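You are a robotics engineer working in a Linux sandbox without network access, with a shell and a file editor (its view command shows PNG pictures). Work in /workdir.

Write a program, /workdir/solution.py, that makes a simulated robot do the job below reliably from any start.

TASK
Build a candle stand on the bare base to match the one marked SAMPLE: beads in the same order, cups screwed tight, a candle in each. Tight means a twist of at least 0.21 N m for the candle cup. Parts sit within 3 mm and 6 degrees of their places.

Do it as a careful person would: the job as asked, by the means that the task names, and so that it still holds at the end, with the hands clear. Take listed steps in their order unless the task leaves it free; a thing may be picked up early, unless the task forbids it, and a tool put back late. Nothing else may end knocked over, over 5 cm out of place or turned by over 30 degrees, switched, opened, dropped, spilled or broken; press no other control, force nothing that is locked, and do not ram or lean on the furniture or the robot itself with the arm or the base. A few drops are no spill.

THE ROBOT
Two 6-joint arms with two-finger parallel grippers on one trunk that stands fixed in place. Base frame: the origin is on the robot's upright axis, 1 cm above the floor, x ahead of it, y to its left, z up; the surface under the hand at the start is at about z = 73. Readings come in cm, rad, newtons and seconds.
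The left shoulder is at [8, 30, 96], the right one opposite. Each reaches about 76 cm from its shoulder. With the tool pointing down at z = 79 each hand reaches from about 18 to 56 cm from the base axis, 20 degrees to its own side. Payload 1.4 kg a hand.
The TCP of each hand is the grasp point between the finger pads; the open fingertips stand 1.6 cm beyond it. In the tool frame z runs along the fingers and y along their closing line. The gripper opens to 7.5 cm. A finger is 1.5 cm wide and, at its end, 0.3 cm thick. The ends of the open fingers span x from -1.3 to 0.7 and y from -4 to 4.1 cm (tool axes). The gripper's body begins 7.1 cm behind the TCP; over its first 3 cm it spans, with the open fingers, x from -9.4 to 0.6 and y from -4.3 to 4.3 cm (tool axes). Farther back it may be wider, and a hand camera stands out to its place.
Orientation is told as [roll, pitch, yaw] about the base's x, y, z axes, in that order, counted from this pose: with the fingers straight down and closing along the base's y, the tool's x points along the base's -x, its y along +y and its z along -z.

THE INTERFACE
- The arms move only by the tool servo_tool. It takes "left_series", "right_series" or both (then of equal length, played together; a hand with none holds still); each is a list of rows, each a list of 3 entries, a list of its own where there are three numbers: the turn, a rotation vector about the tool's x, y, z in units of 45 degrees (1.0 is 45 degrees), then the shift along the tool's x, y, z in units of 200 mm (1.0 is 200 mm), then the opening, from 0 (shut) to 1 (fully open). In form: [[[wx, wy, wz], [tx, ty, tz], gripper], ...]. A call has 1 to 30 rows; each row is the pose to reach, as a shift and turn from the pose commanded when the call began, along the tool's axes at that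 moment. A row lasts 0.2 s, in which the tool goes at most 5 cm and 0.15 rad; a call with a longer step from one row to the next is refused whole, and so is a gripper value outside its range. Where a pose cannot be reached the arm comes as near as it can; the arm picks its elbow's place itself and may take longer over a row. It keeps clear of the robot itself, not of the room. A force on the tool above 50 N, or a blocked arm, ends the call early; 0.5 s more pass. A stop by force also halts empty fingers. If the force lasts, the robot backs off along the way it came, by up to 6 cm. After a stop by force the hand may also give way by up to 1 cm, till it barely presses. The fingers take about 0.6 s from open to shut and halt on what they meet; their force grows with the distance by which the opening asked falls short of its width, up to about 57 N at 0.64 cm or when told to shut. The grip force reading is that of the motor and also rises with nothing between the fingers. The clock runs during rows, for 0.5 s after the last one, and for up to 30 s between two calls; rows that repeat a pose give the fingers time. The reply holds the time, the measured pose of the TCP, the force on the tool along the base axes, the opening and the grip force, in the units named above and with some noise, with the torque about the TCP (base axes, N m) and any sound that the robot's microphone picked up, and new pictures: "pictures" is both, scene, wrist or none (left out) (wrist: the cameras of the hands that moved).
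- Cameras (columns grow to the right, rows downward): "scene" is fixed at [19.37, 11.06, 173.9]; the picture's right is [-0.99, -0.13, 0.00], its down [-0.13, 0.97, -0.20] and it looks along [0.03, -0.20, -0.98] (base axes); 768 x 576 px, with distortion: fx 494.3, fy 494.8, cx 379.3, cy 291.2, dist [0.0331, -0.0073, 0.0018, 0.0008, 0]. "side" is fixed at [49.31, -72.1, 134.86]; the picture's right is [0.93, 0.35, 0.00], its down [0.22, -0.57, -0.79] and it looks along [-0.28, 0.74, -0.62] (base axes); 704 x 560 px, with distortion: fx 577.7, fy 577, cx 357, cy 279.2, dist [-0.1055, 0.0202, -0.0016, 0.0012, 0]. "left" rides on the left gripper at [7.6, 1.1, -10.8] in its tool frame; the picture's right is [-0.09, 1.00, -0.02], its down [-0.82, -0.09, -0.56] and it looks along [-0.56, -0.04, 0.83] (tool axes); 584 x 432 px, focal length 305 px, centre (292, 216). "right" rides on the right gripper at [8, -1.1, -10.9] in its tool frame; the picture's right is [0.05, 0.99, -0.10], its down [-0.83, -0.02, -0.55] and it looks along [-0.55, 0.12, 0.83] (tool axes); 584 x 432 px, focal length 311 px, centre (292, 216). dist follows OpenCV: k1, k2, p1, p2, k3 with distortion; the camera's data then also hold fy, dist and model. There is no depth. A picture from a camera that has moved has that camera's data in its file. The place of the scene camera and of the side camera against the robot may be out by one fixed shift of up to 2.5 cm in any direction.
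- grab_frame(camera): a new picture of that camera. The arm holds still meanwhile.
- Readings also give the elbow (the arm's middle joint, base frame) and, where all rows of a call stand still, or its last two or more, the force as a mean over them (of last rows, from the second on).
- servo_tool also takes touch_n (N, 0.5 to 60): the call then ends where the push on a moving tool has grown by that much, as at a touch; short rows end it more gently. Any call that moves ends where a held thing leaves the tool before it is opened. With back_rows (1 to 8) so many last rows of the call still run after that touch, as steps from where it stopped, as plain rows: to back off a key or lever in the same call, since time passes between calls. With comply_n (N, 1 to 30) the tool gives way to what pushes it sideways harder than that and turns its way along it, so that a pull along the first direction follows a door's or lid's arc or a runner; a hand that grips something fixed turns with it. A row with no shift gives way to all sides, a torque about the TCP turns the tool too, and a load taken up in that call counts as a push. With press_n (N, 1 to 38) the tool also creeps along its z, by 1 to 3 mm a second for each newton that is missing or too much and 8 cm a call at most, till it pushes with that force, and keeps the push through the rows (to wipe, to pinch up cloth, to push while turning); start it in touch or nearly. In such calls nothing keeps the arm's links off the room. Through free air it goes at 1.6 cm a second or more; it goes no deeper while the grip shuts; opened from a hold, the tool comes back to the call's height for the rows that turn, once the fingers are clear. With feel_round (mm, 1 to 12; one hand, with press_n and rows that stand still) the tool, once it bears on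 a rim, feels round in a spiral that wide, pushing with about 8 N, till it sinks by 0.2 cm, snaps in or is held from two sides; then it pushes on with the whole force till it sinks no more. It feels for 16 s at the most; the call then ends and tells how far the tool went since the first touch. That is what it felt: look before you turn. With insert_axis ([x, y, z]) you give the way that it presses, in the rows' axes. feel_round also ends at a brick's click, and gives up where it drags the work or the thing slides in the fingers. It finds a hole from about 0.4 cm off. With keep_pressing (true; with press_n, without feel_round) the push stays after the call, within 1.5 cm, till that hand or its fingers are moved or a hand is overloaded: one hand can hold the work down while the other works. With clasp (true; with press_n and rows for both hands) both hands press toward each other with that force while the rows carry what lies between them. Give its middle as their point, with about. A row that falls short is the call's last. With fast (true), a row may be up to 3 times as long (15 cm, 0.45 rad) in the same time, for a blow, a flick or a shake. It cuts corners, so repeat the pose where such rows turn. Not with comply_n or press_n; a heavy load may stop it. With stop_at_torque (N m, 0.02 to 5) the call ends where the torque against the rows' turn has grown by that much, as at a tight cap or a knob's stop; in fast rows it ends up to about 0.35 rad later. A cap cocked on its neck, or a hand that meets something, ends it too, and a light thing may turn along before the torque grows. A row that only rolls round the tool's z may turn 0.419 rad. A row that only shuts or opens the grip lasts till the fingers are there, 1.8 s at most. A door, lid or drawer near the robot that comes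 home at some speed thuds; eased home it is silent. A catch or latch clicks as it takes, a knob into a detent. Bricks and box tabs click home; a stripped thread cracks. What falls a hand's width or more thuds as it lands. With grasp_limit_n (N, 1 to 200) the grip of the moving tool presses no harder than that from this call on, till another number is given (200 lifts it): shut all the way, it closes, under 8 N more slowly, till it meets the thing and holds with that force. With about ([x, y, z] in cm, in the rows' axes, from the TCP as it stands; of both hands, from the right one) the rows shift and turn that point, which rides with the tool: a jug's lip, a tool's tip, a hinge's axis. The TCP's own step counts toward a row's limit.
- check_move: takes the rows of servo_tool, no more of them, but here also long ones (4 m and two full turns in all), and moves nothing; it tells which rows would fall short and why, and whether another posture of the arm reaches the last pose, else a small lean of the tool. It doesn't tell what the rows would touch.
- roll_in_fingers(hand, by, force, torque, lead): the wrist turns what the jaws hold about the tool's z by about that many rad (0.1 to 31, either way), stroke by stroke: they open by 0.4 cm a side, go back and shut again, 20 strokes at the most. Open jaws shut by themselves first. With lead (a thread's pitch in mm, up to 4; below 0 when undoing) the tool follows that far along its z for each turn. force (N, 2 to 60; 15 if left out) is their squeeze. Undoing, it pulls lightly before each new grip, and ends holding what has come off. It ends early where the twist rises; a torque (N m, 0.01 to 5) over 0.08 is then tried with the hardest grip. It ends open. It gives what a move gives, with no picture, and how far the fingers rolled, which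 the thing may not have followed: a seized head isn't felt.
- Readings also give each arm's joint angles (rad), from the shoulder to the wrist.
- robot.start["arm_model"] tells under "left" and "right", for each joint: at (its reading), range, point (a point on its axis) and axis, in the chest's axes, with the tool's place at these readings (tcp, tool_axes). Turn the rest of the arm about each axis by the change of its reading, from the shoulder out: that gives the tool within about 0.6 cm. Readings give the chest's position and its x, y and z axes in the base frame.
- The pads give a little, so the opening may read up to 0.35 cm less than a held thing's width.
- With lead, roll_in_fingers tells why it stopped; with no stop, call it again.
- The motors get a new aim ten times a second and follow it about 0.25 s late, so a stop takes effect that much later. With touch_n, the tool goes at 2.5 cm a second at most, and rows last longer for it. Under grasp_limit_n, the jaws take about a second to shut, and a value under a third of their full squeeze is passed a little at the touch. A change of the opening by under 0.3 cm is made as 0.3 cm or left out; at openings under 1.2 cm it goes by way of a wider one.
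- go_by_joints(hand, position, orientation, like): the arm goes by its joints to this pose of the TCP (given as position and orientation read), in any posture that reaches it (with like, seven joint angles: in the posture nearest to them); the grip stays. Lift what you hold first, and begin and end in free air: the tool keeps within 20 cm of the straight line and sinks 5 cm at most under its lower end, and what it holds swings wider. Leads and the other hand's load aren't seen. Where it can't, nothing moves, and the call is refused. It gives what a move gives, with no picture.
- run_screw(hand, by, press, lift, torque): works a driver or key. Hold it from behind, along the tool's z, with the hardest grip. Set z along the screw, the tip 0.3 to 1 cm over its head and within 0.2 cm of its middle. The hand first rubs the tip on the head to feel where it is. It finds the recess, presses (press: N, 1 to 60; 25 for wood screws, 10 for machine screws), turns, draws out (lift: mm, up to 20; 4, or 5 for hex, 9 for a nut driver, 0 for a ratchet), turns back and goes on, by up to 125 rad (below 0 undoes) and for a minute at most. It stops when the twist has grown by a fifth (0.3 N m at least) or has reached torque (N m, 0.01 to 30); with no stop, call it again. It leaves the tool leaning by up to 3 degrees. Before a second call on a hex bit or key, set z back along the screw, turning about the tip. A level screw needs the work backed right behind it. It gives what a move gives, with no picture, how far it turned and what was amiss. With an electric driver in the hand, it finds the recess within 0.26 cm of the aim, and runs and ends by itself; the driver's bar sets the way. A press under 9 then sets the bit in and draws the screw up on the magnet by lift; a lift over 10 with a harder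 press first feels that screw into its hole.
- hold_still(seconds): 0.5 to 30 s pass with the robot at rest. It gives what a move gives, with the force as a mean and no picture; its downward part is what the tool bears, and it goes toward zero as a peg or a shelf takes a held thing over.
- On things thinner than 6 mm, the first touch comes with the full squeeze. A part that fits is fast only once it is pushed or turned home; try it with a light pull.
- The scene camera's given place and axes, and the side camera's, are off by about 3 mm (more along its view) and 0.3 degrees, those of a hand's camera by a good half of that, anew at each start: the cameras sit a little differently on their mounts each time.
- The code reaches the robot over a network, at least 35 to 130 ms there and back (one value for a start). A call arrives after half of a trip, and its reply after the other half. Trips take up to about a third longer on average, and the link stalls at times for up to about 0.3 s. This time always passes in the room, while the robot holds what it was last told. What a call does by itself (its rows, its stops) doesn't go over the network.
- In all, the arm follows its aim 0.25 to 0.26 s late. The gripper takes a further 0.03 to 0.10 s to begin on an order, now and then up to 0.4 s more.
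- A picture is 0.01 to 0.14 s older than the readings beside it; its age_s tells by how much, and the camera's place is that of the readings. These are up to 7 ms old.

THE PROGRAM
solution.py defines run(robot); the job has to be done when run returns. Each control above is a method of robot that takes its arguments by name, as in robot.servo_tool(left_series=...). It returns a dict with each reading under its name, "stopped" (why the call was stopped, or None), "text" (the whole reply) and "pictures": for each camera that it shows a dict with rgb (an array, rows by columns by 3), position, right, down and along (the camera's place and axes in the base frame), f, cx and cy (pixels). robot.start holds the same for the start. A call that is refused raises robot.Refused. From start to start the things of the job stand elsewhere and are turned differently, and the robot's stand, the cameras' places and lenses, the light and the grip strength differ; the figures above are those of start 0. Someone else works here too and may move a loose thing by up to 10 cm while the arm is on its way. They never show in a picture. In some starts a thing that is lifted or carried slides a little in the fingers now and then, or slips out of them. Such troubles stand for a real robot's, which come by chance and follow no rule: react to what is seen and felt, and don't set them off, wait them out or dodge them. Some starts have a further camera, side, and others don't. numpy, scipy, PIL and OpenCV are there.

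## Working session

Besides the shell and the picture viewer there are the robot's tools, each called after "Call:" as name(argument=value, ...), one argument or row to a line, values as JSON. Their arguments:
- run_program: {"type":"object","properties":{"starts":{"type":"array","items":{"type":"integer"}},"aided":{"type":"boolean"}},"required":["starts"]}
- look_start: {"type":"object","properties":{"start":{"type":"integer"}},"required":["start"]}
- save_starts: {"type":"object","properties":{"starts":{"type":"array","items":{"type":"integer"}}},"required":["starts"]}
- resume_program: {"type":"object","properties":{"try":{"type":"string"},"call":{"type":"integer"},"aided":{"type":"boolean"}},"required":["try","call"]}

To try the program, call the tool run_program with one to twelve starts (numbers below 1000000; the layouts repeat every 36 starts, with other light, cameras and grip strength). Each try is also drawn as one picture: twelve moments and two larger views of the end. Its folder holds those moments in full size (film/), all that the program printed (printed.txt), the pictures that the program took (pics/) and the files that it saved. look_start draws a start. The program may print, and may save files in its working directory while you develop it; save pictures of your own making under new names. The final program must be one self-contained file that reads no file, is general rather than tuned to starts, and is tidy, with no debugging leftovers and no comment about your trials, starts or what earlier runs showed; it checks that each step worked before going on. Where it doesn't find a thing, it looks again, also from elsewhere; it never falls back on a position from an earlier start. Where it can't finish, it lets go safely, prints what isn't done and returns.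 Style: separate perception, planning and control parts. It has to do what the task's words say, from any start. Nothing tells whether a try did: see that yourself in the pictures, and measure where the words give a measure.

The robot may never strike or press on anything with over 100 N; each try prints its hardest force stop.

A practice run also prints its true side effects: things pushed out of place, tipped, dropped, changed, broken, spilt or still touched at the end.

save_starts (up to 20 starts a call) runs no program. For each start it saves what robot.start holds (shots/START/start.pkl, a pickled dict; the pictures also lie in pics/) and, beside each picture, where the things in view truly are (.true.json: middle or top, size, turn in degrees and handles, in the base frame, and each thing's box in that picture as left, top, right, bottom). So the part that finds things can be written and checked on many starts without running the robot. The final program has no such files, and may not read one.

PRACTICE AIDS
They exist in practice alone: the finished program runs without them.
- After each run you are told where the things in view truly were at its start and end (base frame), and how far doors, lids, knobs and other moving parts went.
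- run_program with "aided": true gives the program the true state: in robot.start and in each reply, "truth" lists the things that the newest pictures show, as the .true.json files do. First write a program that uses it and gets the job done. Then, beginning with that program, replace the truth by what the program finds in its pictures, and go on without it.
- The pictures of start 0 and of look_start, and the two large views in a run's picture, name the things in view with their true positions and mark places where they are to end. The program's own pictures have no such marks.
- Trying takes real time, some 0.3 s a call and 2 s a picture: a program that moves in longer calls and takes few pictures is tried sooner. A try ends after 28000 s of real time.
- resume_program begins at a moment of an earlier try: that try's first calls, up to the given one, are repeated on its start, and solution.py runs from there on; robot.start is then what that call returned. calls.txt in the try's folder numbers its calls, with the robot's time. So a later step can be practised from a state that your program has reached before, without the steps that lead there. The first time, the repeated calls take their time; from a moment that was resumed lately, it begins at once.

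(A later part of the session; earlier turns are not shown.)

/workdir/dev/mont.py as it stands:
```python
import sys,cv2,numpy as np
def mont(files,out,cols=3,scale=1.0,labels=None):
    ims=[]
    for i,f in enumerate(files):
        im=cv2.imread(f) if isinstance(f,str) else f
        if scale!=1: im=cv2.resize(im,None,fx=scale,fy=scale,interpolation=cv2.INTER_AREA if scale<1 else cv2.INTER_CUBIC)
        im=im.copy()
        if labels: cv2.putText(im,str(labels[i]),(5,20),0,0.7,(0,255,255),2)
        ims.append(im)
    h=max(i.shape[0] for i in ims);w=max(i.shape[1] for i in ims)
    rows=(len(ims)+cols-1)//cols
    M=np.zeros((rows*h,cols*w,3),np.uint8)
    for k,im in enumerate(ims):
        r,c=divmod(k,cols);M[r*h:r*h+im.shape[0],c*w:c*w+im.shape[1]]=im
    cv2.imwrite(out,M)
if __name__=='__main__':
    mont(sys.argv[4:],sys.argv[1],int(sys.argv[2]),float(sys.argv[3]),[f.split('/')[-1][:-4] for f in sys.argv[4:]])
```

View /workdir/view/sc0.png

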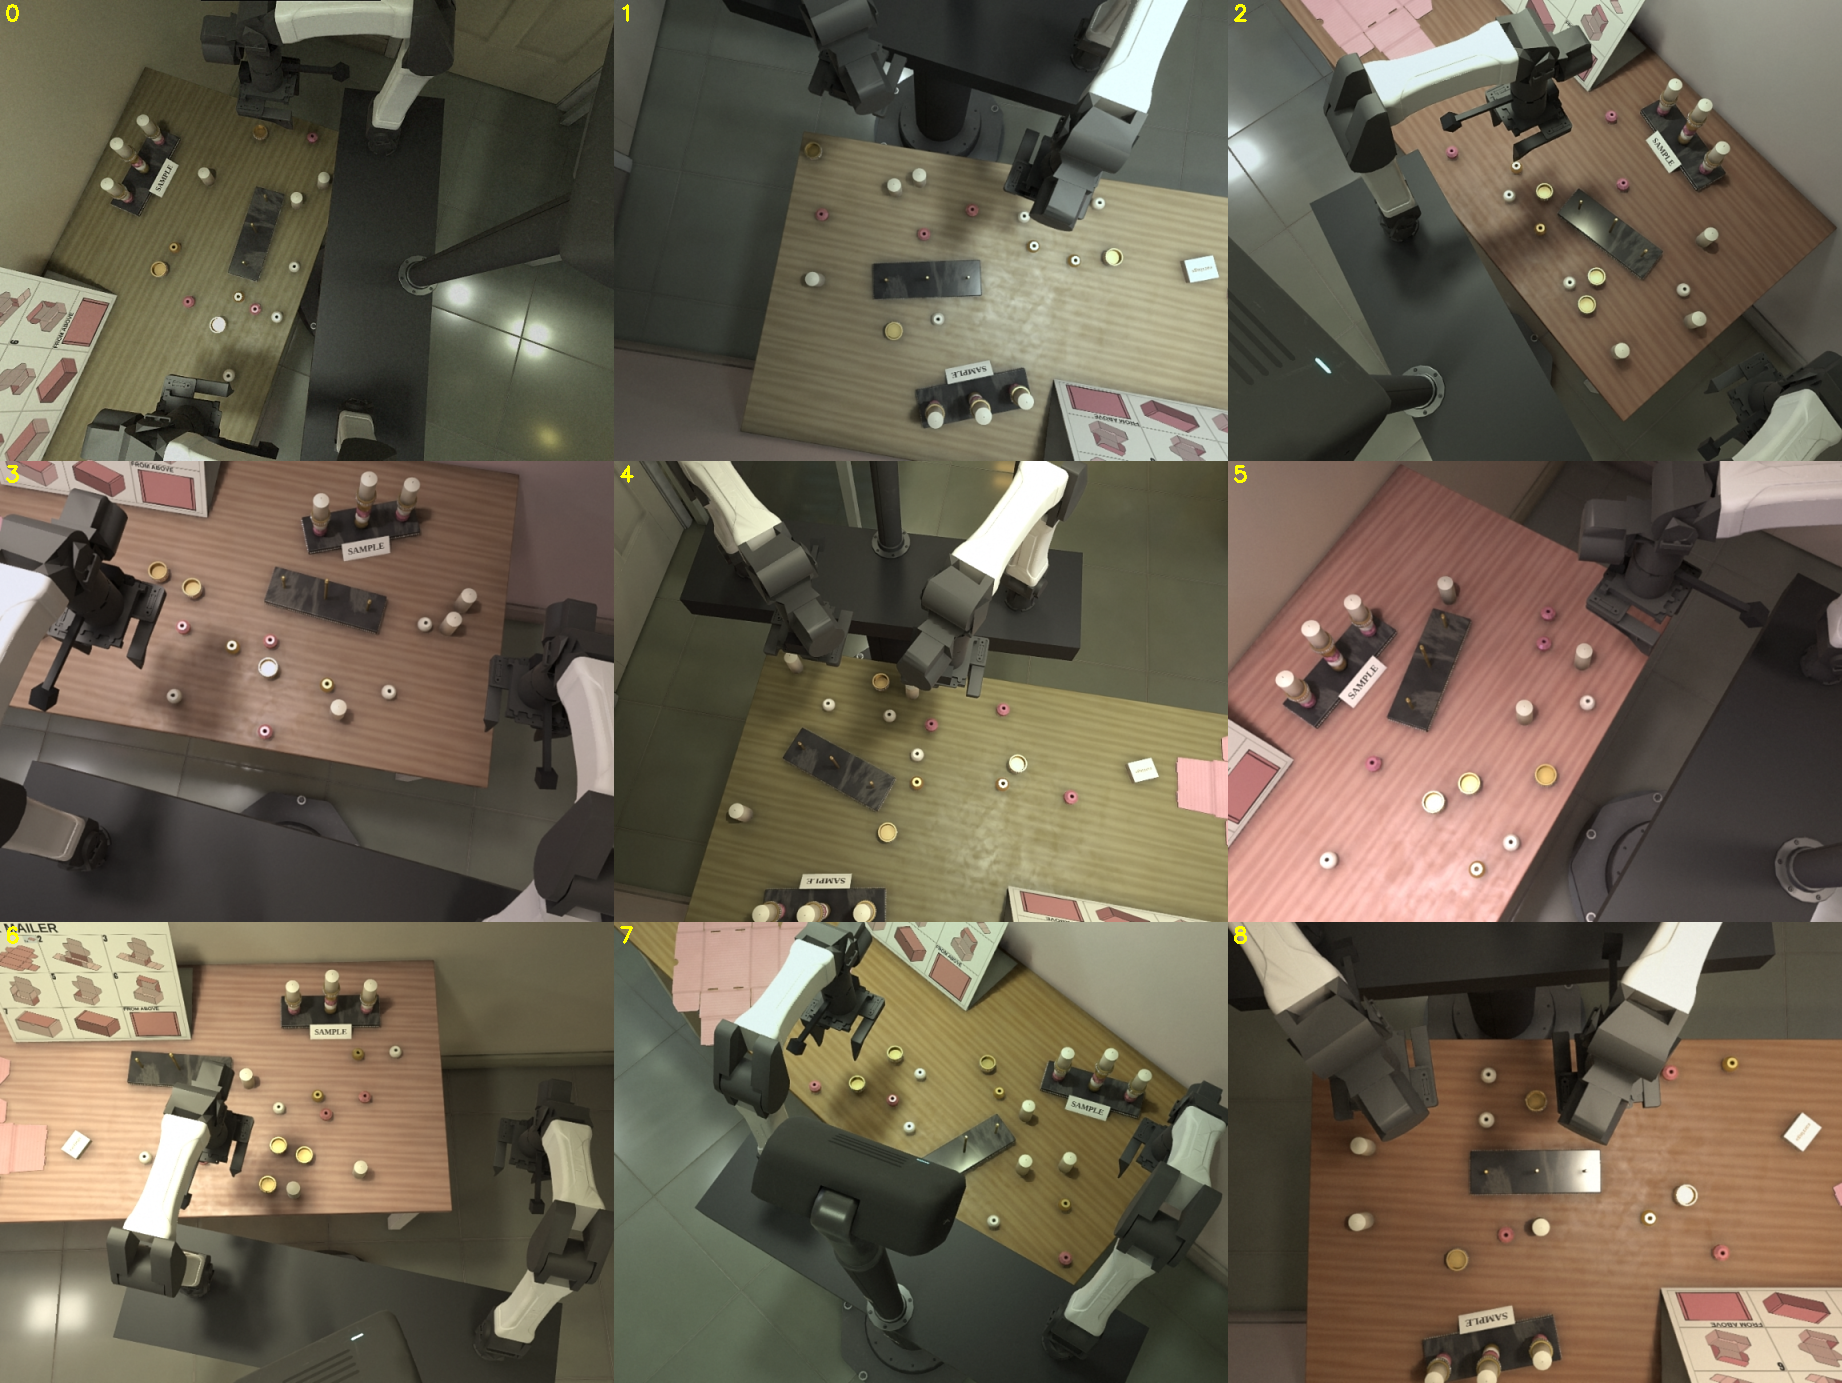

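View /workdir/view/sc1.png

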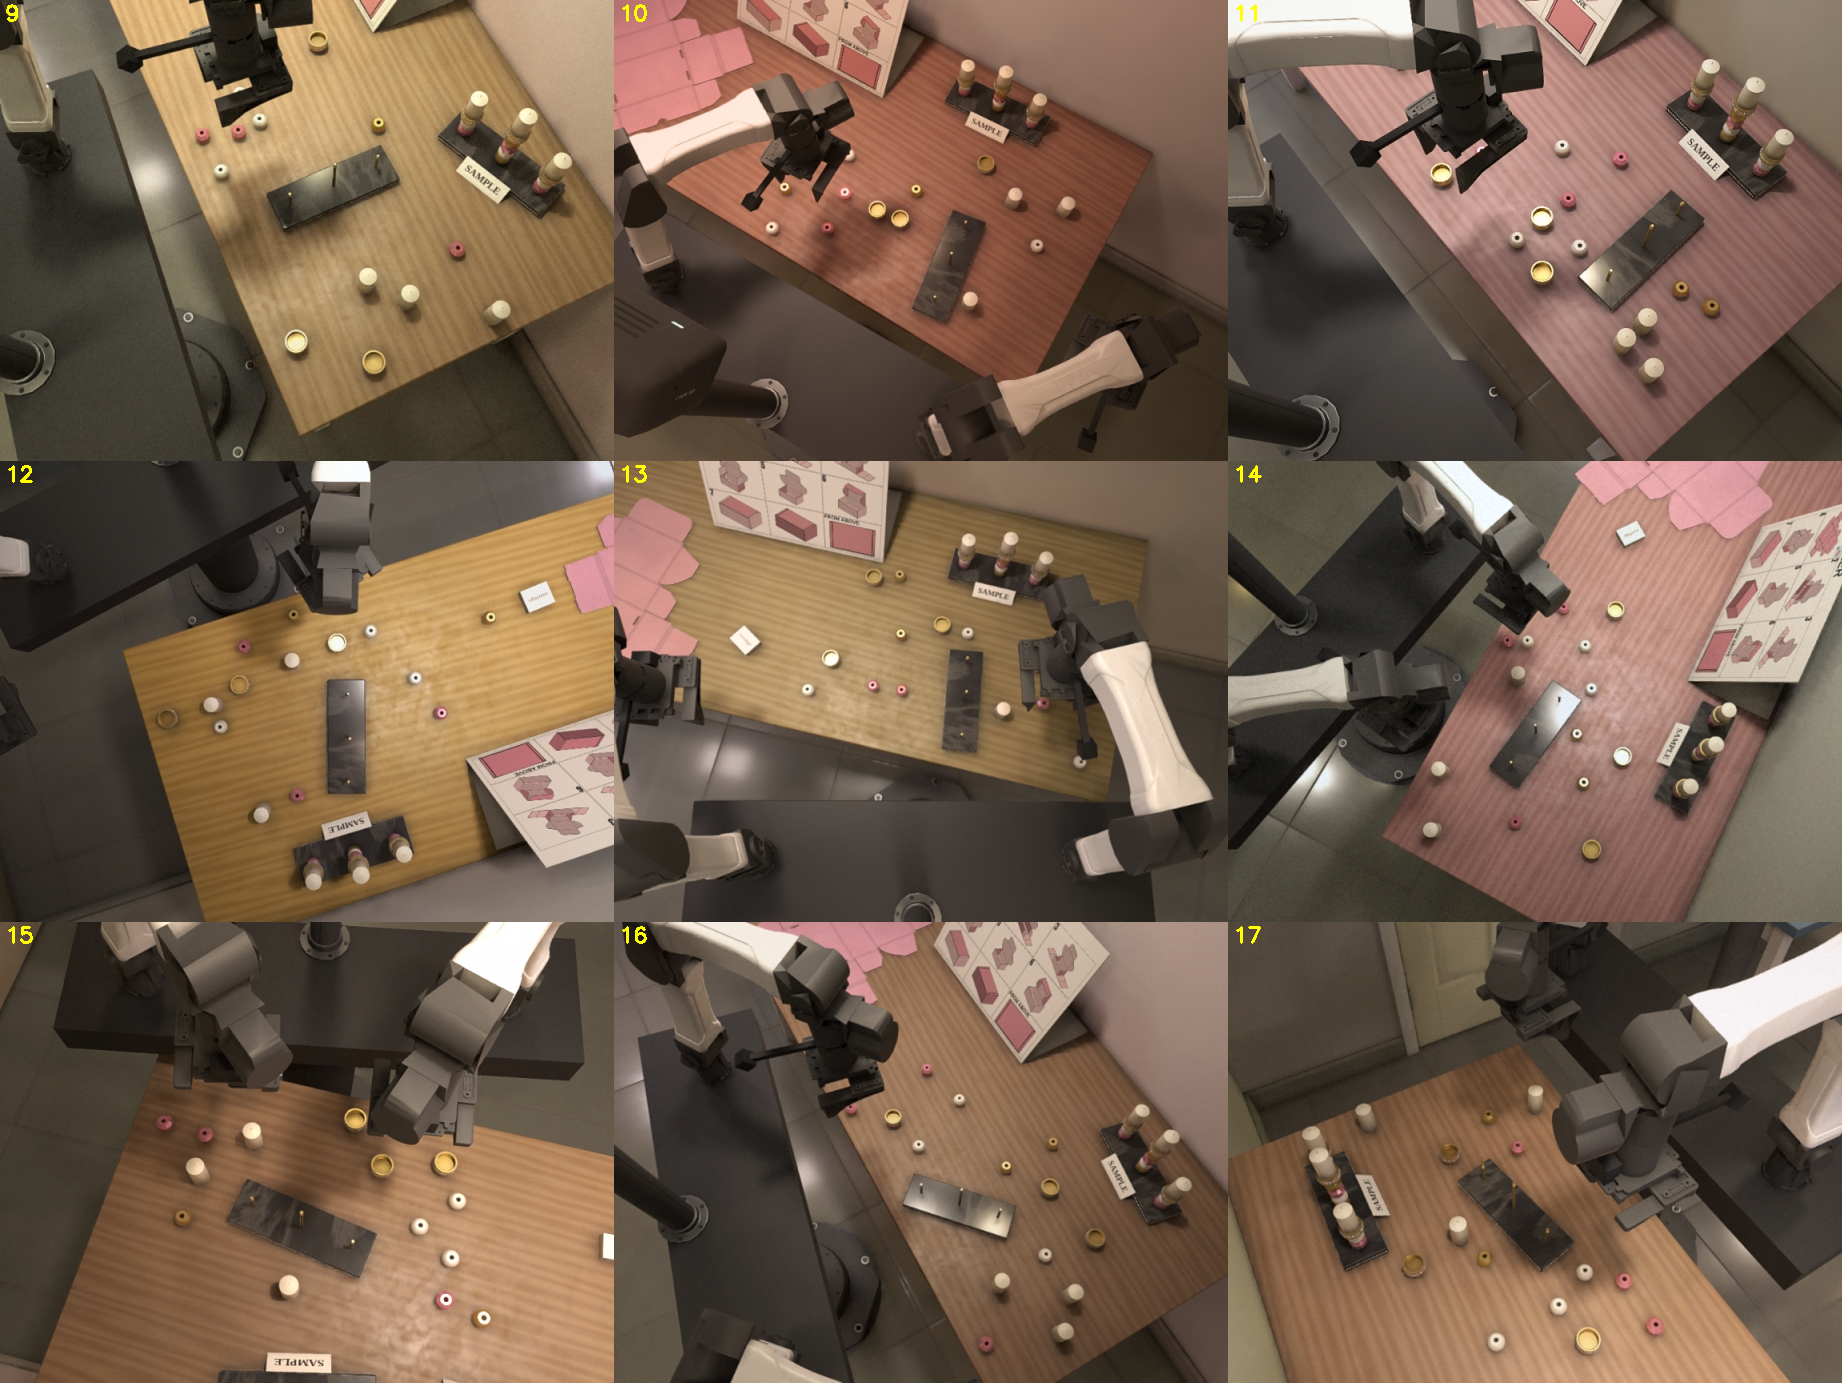

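View /workdir/view/sc2.png

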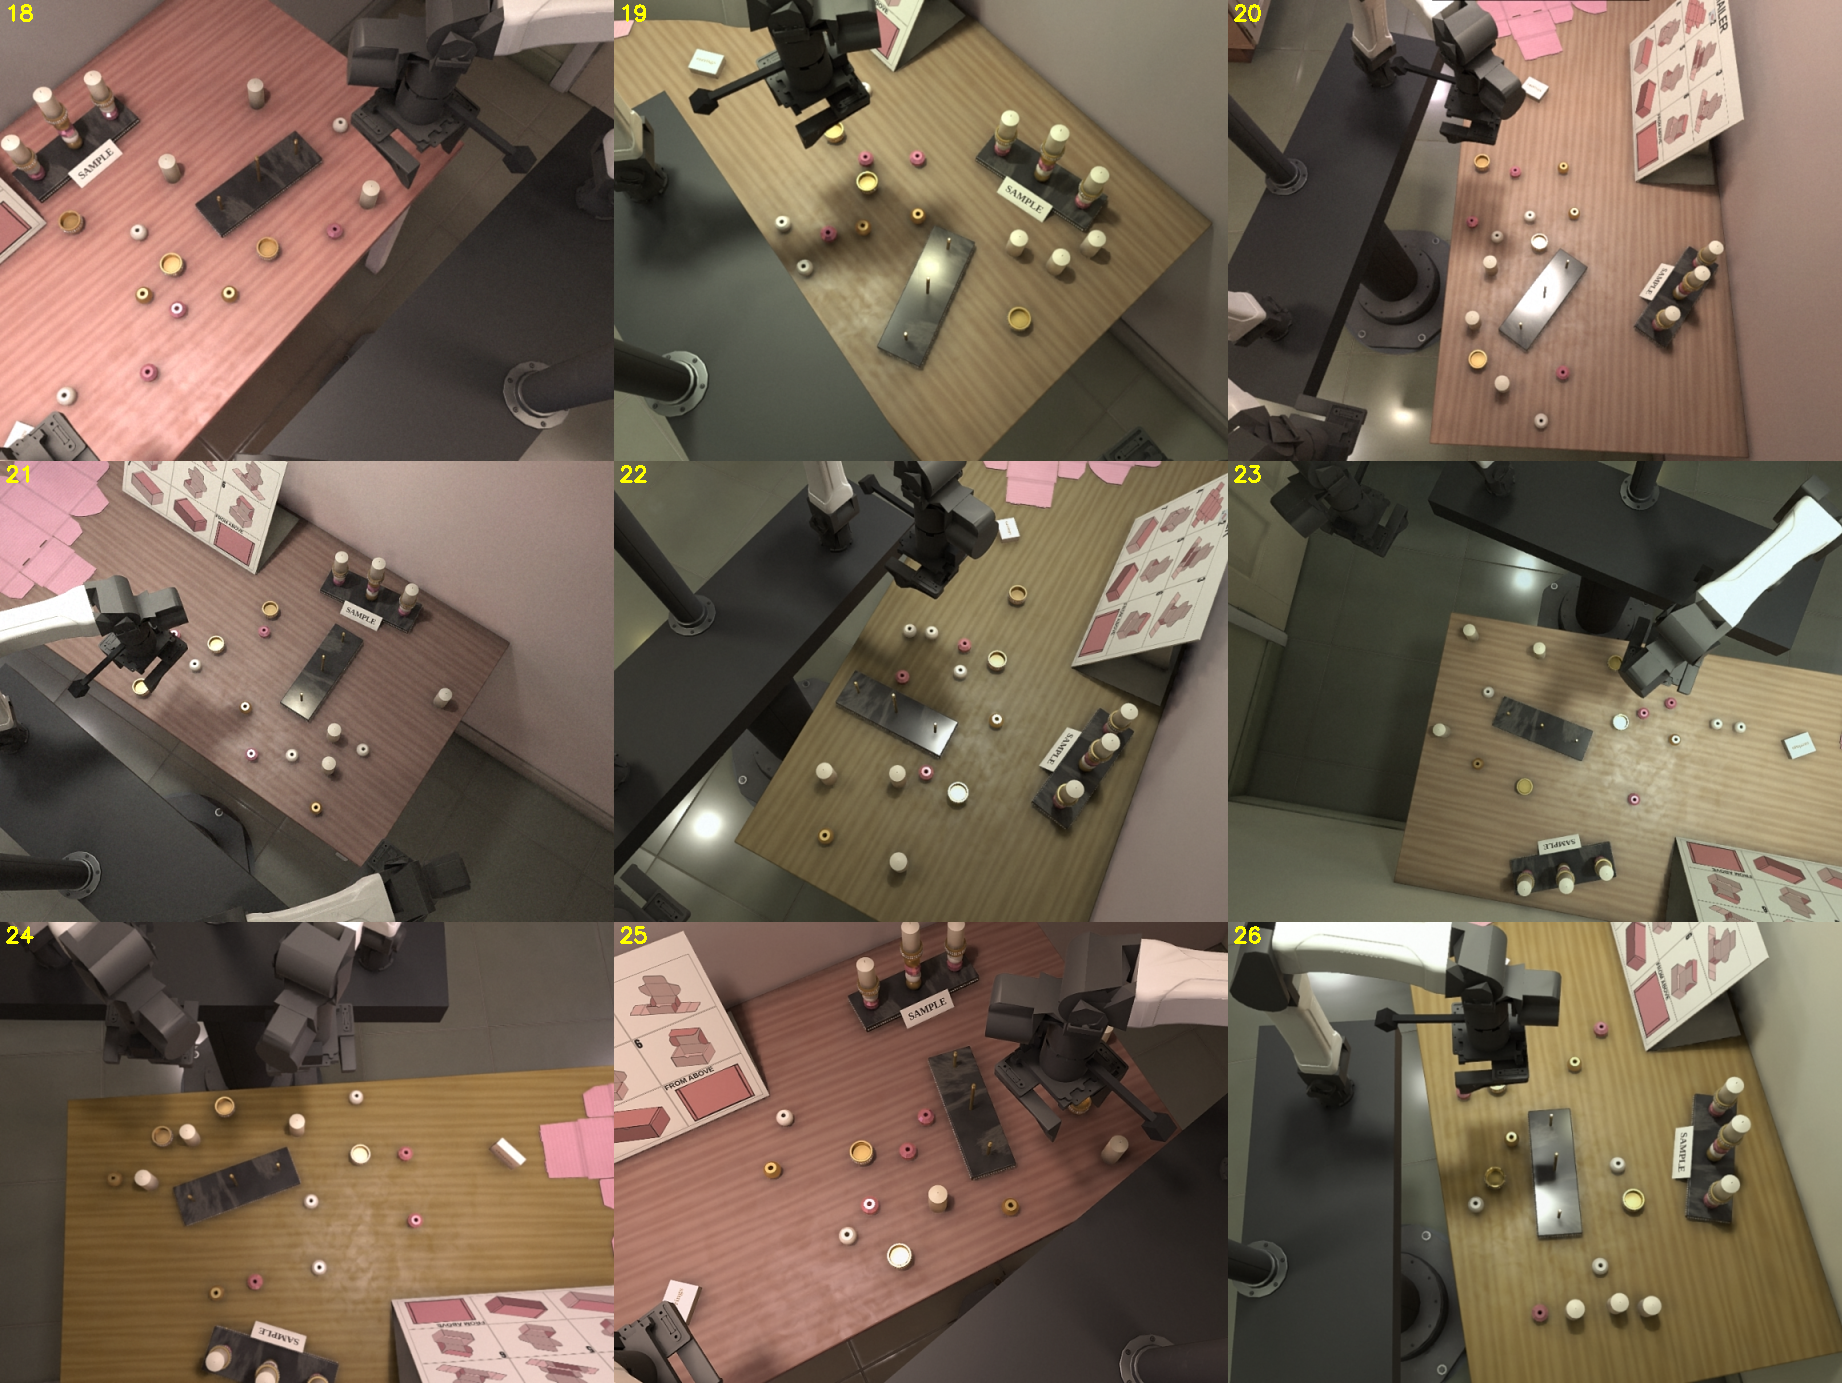

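View /workdir/view/sc3.png

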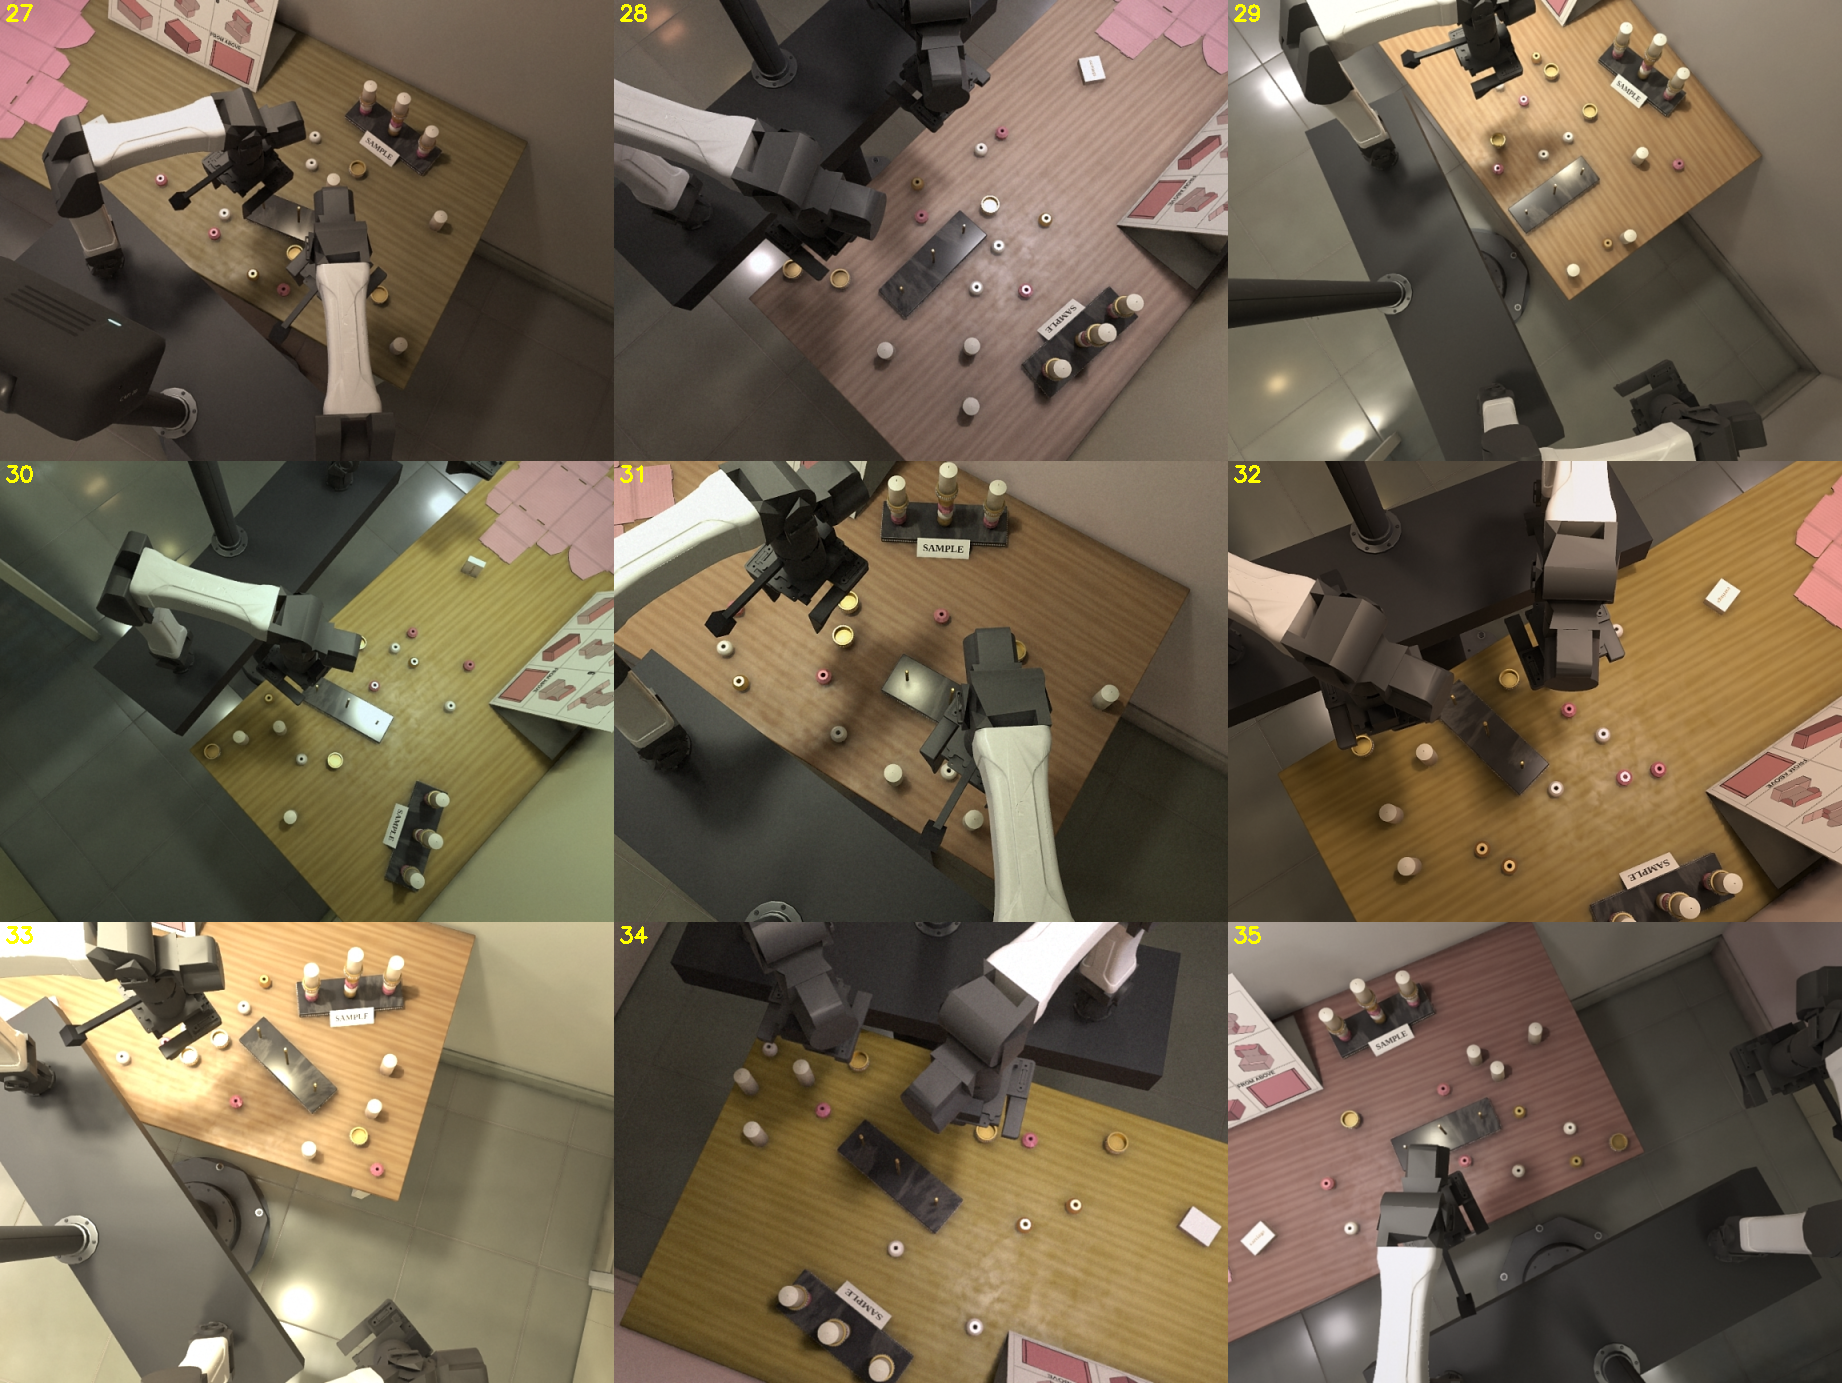

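```bash
cd /workdir; python3 -c "
import sys; sys.path.insert(0,'dev')
from mont import mont
r=[1,2,3,4,5,6]
mont([f'shots/{s}/pics/000_side.png' for s in r],f'view/side0.png',3,0.9,list(r))
"
cat > dev/plan_view.py <<'E'
import json,glob,numpy as np,pickle
for s in range(36):
    th=json.load(open(f'shots/{s}/pics/000_scene.true.json'))['things']
    d=pickle.load(open(f'shots/{s}/start.pkl','rb'))
    out=[]
    b=[t for t in th if 'base' in t['name']][0]
    a=np.radians(b['yaw']);u=np.array([np.cos(a),np.sin(a)])
    rods=[np.array(b['centre'][:2])+k*8*u for k in(-1,0,1)]
    L=np.array([6,30]);R=np.array([6,-30])
    print(s,'rods L',[round(np.linalg.norm(r-L)) for r in rods],'R',[round(np.linalg.norm(r-R)) for r in rods],end=' | ')
    P=np.array([t['centre'][:2] for t in th if 'bead' in t['name'] or t['name'] in('wax candle','candle cup')])
    dl=np.linalg.norm(P-L,axis=1);dr=np.linalg.norm(P-R,axis=1)
    D=np.linalg.norm(P[:,None]-P[None],axis=2)+np.eye(len(P))*99
    print(len(P),'L %d-%d R %d-%d best max %d'%(dl.min(),dl.max(),dr.min(),dr.max(),np.minimum(dl,dr).max()),'x %d-%d y %d..%d'%(P[:,0].min(),P[:,0].max(),P[:,1].min(),P[:,1].max()),'gap %.1f'%D.min(), d['left_position'],d['right_position'],round(d['left_position'][2]-b['foot_top_z'][0],1))
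E
python3 dev/plan_view.py
```

```text
0 rods L [41, 46, 52] R [42, 36, 30] | 14 L 26-71 R 14-64 best max 56 x 18-56 y -34..27 gap 5.1 [30.6, 30.03, 99.61] [26.76, -28.91, 99.61] 26.6
1 rods L [59, 54, 49] R [65, 67, 70] | 14 L 27-69 R 34-86 best max 66 x 30-69 y -18..48 gap 5.6 [32.91, 27.13, 99.96] [26.78, -5.36, 99.91] 26.1
2 rods L [37, 43, 49] R [59, 55, 52] | 14 L 21-63 R 31-82 best max 61 x 22-60 y -15..44 gap 5.8 [30.33, 29.16, 100.7] [39.71, -29.81, 88.37] 26.3
3 rods L [62, 58, 55] R [59, 63, 68] | 14 L 27-76 R 42-83 best max 58 x 31-64 y -20..37 gap 4.3 [33.44, 30.11, 100.85] [39.77, -29.84, 88.38] 26.0
4 rods L [55, 52, 50] R [42, 48, 55] | 14 L 22-72 R 22-84 best max 55 x 24-58 y -20..44 gap 5.2 [28.97, 16.74, 101.15] [26.42, -6.51, 101.18] 26.5
5 rods L [58, 63, 68] R [66, 64, 63] | 14 L 29-74 R 33-83 best max 64 x 33-67 y -29..36 gap 6.1 [28.11, 43.49, 102.16] [29.67, -15.0, 99.31] 28.9
6 rods L [52, 50, 49] R [97, 91, 85] | 14 L 25-69 R 44-83 best max 67 x 29-67 y -1..50 gap 5.0 [26.75, 29.08, 100.45] [39.73, -30.26, 88.35] 26.8
7 rods L [29, 37, 44] R [43, 43, 46] | 14 L 26-57 R 17-75 best max 51 x 22-54 y -25..41 gap 7.5 [30.06, 32.51, 101.14] [39.75, -30.09, 88.35] 26.2
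8 rods L [53, 49, 45] R [48, 53, 59] | 14 L 25-73 R 34-85 best max 58 x 29-63 y -26..38 gap 6.0 [31.22, 11.76, 99.12] [29.69, -15.39, 99.05] 26.1
9 rods L [38, 45, 52] R [54, 60, 66] | 14 L 23-74 R 33-87 best max 61 x 29-63 y -17..41 gap 4.4 [32.96, 21.85, 100.13] [28.09, -43.44, 100.02] 25.9
10 rods L [60, 56, 53] R [42, 34, 27] | 14 L 21-82 R 26-69 best max 58 x 25-61 y -32..29 gap 5.4 [30.93, 12.3, 100.28] [24.8, -47.93, 100.08] 26.7
11 rods L [66, 60, 54] R [60, 52, 45] | 14 L 28-71 R 34-67 best max 59 x 34-61 y -23..25 gap 4.7 [30.54, 13.57, 100.81] [26.52, -46.41, 100.64] 26.6
12 rods L [53, 61, 69] R [61, 65, 69] | 14 L 36-76 R 34-86 best max 63 x 33-66 y -26..41 gap 4.6 [30.66, 12.8, 100.09] [27.09, -44.66, 99.62] 26.5
13 rods L [57, 51, 46] R [45, 38, 32] | 14 L 34-78 R 19-73 best max 66 x 24-67 y -40..24 gap 6.1 [29.69, 40.56, 100.98] [32.51, -22.36, 101.12] 26.1
14 rods L [50, 46, 43] R [55, 60, 66] | 14 L 25-72 R 39-85 best max 72 x 30-72 y -16..45 gap 4.4 [29.6, 26.0, 100.11] [27.28, -1.81, 100.09] 26.6
15 rods L [47, 49, 52] R [55, 48, 42] | 14 L 26-62 R 21-77 best max 55 x 24-56 y -25..28 gap 6.3 [30.31, 13.65, 100.39] [25.74, -9.77, 102.82] 26.7
16 rods L [48, 56, 64] R [41, 44, 48] | 14 L 26-84 R 35-68 best max 68 x 30-69 y -39..23 gap 7.3 [26.32, 7.47, 102.3] [24.67, -47.98, 99.57] 28.7
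17 rods L [38, 42, 48] R [59, 54, 49] | 14 L 27-72 R 29-75 best max 59 x 27-61 y -21..37 gap 5.7 [32.95, 25.79, 99.23] [26.67, -5.54, 99.33] 25.8
18 rods L [48, 51, 56] R [58, 53, 48] | 14 L 31-68 R 33-85 best max 59 x 33-65 y -17..46 gap 6.2 [23.41, 49.19, 100.92] [25.66, -9.29, 100.96] 26.0
19 rods L [47, 47, 48] R [27, 35, 43] | 14 L 19-71 R 37-72 best max 55 x 18-60 y -20..30 gap 5.0 [28.37, 17.68, 99.87] [27.16, -45.1, 102.3] 26.4
20 rods L [61, 63, 66] R [59, 53, 47] | 14 L 28-84 R 37-69 best max 56 x 32-62 y -34..22 gap 7.0 [30.99, 12.68, 100.29] [25.65, -46.66, 100.18] 26.4
21 rods L [73, 67, 61] R [67, 59, 52] | 14 L 26-92 R 29-72 best max 66 x 31-72 y -33..24 gap 5.6 [30.57, 13.4, 100.28] [26.62, -46.07, 100.18] 26.7
22 rods L [42, 36, 30] R [56, 50, 45] | 14 L 21-63 R 35-84 best max 55 x 26-55 y -16..47 gap 4.7 [28.83, 26.76, 100.28] [30.35, -38.78, 99.97] 26.8
23 rods L [51, 55, 60] R [61, 56, 52] | 14 L 29-75 R 33-77 best max 66 x 31-66 y -23..42 gap 5.3 [29.73, 15.24, 100.4] [28.47, -42.56, 99.9] 26.3
24 rods L [43, 49, 56] R [57, 54, 52] | 14 L 24-68 R 37-83 best max 68 x 29-67 y -19..37 gap 5.6 [28.49, 17.26, 99.64] [26.83, -5.21, 99.68] 26.3
25 rods L [46, 53, 60] R [37, 42, 47] | 14 L 27-72 R 17-72 best max 56 x 21-61 y -35..23 gap 5.9 [26.04, 46.09, 100.81] [25.33, -9.89, 100.87] 26.6
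26 rods L [38, 40, 43] R [66, 60, 54] | 14 L 21-64 R 39-89 best max 55 x 27-57 y -8..44 gap 5.2 [29.61, 26.15, 100.58] [29.5, -40.46, 100.54] 26.6
27 rods L [34, 39, 46] R [58, 53, 50] | 14 L 21-68 R 29-80 best max 57 x 25-60 y -22..39 gap 4.9 [28.95, 16.47, 99.43] [26.09, -7.75, 102.33] 26.0
28 rods L [47, 52, 58] R [49, 43, 39] | 14 L 29-78 R 17-65 best max 61 x 23-65 y -25..23 gap 6.0 [25.71, 9.15, 100.22] [28.3, -17.78, 100.26] 26.2
29 rods L [36, 41, 47] R [43, 49, 56] | 14 L 25-72 R 32-85 best max 71 x 29-71 y -13..42 gap 5.0 [31.25, 30.74, 100.06] [29.84, -39.9, 100.03] 26.8
30 rods L [61, 57, 53] R [47, 40, 32] | 14 L 40-82 R 20-69 best max 62 x 23-61 y -41..13 gap 6.0 [29.87, 40.59, 100.38] [28.09, -18.02, 100.59] 26.1
31 rods L [51, 45, 39] R [42, 46, 51] | 14 L 15-70 R 25-76 best max 55 x 20-56 y -19..42 gap 4.8 [32.07, 23.07, 100.92] [26.1, -8.02, 101.01] 26.5
32 rods L [43, 38, 36] R [51, 44, 37] | 14 L 19-63 R 25-74 best max 57 x 25-55 y -16..33 gap 5.2 [29.1, 16.56, 99.94] [26.45, -6.44, 100.02] 26.0
33 rods L [44, 48, 53] R [62, 57, 53] | 14 L 14-69 R 39-75 best max 64 x 20-65 y -22..30 gap 5.5 [29.85, 15.11, 102.7] [26.79, -45.25, 99.6] 29.4
34 rods L [45, 43, 42] R [42, 49, 57] | 14 L 22-61 R 18-77 best max 56 x 22-62 y -26..40 gap 7.2 [30.4, 13.9, 100.82] [26.11, -8.05, 100.78] 26.2
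35 rods L [48, 51, 54] R [67, 61, 56] | 14 L 37-75 R 28-83 best max 64 x 33-65 y -23..38 gap 6.3 [29.93, 14.89, 101.6] [28.07, -43.61, 101.35] 26.6
```

View /workdir/view/side0.png

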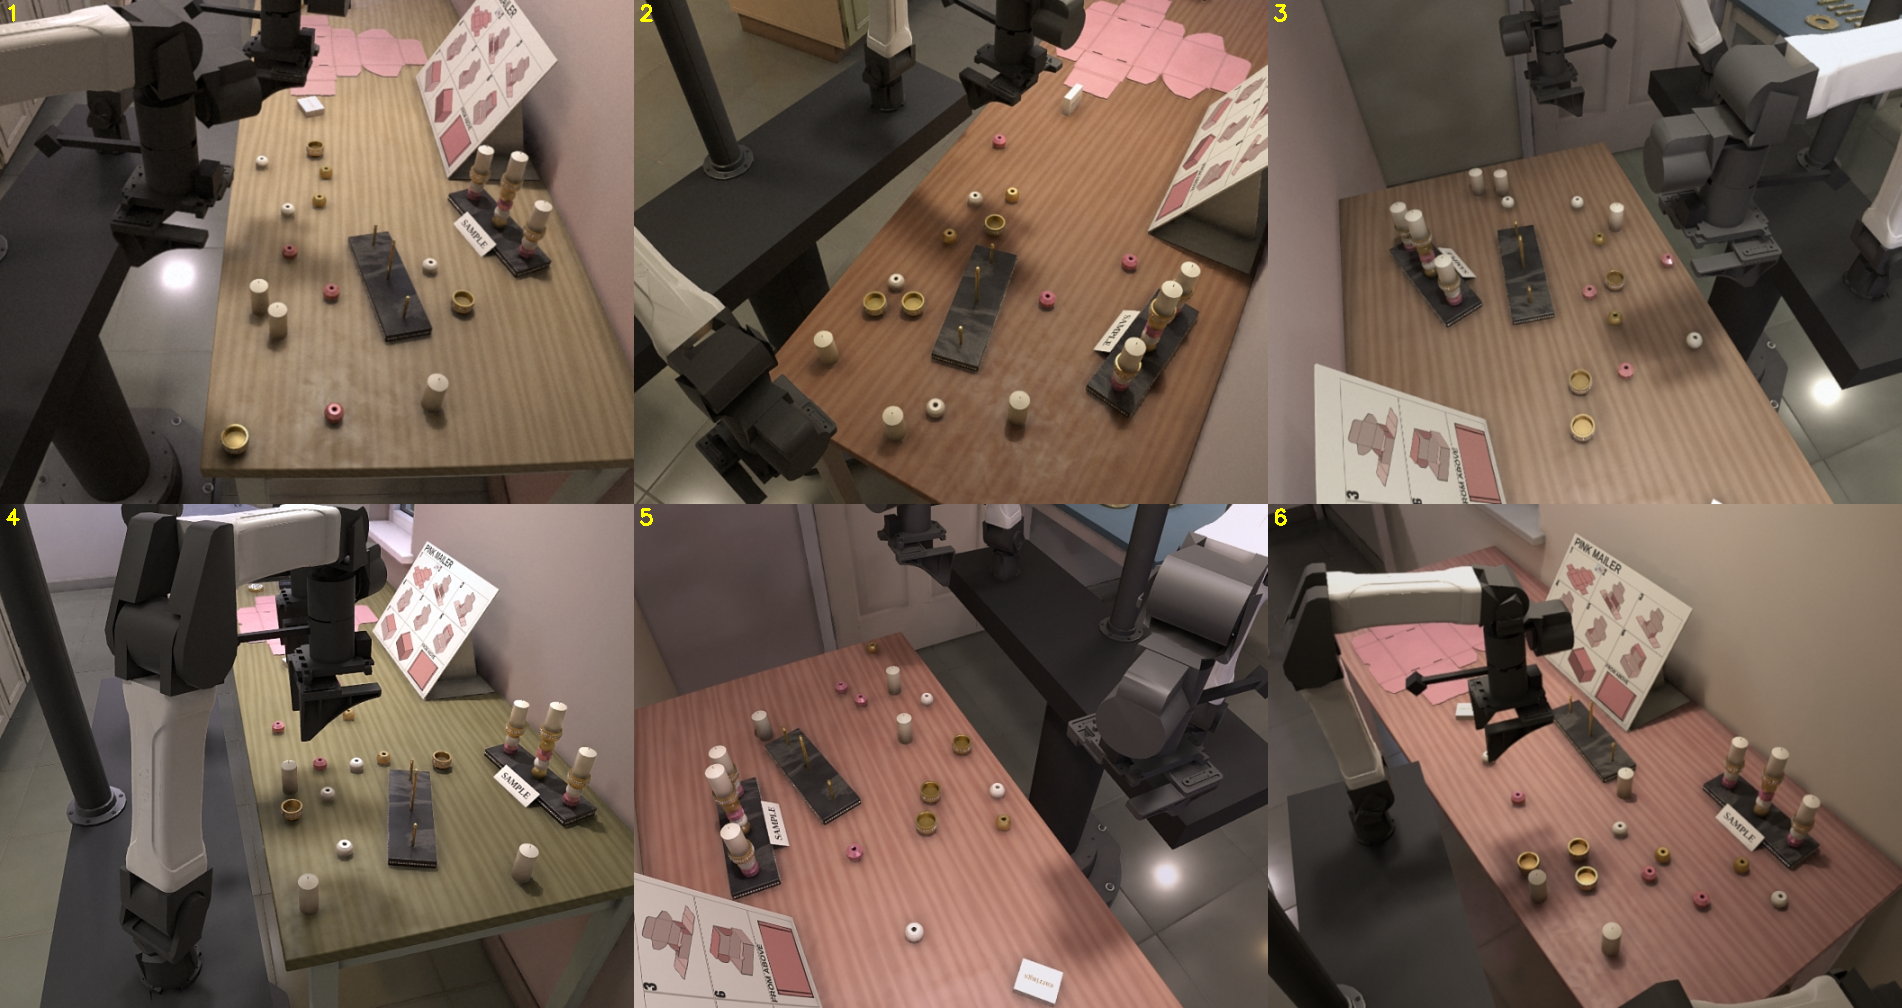

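```bash
cd /workdir; cat > dev/lib0.py <<'E'
import numpy as np, pickle, time
from scipy.spatial.transform import Rotation as Rot
R0=np.diag([-1.,1,-1])
def rv(v): return Rot.from_rotvec(v).as_matrix()
def logR(R): return Rot.from_matrix(R).as_rotvec()
def ori(o): return Rot.from_euler('xyz',o).as_matrix()@R0
def att(yaw,tilt): return rv([0,0,np.radians(yaw)])@rv([0,-np.radians(tilt),0])@R0
class Bot:
    def __init__(s,robot):
        s.r=robot; s.last=robot.start; s.log=[]
        s.cmd={h:(ori(s.last[h+'_orientation']),np.array(s.last[h+'_position'],float)) for h in('left','right')}
        s.g={h:min(1,s.last[h+'_grip_width']/7.5) for h in s.cmd}
        s.rec('start',s.last)
    def rec(s,tag,rep):
        s.last={**s.last,**rep}
        s.log.append((tag,{h:(c[0].copy(),c[1].copy()) for h,c in s.cmd.items()},rep))
        return rep
    def pose(s,h): return ori(s.last[h+'_orientation']),np.array(s.last[h+'_position'],float)
    def move(s,h,R=None,p=None,g=None,step=3.5,hold=0,tag='move',**kw):
        Rc,pc=s.cmd[h]
        R=Rc if R is None else R; p=pc if p is None else np.array(p,float)
        if g is not None: s.g[h]=g
        w=logR(Rc.T@R); d=Rc.T@(p-pc)
        n=int(max(1,np.ceil(np.linalg.norm(w)/0.13),np.ceil(np.linalg.norm(d)/step)))
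        rows=[[list(w*min(1,k/n)/(np.pi/4)),list(d*min(1,k/n)/20),s.g[h]] for k in range(1,n+1+hold)]
        t=time.time()
        rep=s.r.servo_tool(**{h+'_series':rows},**kw)
        s.cmd[h]=(R,p)
        s.rec(tag,rep)
        Rm,pm=s.pose(h)
        print(tag,h,'t=%.1f real %.1f'%(rep['t'],time.time()-t),'err',np.round(pm-p,2),np.round(np.degrees(logR(Rm@R.T)),1),'F',rep[h+'_force'],rep[h+'_wrist_torque'],'w',rep[h+'_grip_width'],rep[h+'_grip_force'],rep['stopped'])
        return rep
    def save(s): pickle.dump(s.log,open('log.pkl','wb'))
E
cat dev/lib0.py > solution.py; cat >> solution.py <<'E'
def run(robot):
    import os
    print(os.getcwd(),[a for a in dir(robot) if not a.startswith('_')])
    b=Bot(robot)
    print(robot.start.keys())
    try:
        for h,sg in(('left',1),('right',-1)):
            o='right' if h=='left' else 'left'
            b.move(o,att(0,0),[28,-sg*42,102])
            for i,(x,y,z,yaw,tilt) in enumerate([(35,20,98,0,0),(35,10,96,-30,0),(35,5,94,-80,0),(42,15,94,-110,0),(40,10,94,30,0),(36,0,95,40,0),(48,15,94,-20,20),(52,5,96,-30,30),(45,-10,96,-45,25),(28,10,92,-45,-15),(30,20,90,-30,0),(38,25,104,-40,10)]):
                rep=b.move(h,att(sg*yaw,tilt),[x,sg*y,z],pictures='wrist',hold=2)
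                if i==0: print(rep['text']); print(rep.keys()); print(rep.get('truth'))
        rep=robot.grab_frame(camera='scene'); b.rec('grab',rep); print(rep.keys(),rep['text'])
        rep=robot.check_move(right_series=[[[0,0,0],[-2,0,0],1]]); print(rep)
    finally: b.save()
E
python3 - <<'E'
import cv2,numpy as np,sys
sys.path.insert(0,'/workdir/dev')
from mont import mont
c={2:(1685,130),3:(365,510),5:(1325,660),6:(330,1000),7:(1100,1075),9:(510,145),10:(1000,95),11:(1740,125),13:(1005,560),16:(1160,1160),18:(65,125),19:(1050,165),21:(375,585),25:(912,965),26:(1720,1150),27:(398,120),29:(1650,65),31:(945,500),33:(352,980),35:(1370,1010)}
ims=[]
for s,(x,y) in c.items():
    im=cv2.imread(f'/workdir/shots/{s}/pics/000_scene.png')
    x=(x%614.4)/.8;y=(y%460.8)/.8
    ims.append(cv2.getRectSubPix(im,(180,180),(x,y)))
mont(ims,'/workdir/view/a.png',7,1.5,list(c))
E
```

```text
(no output)
```

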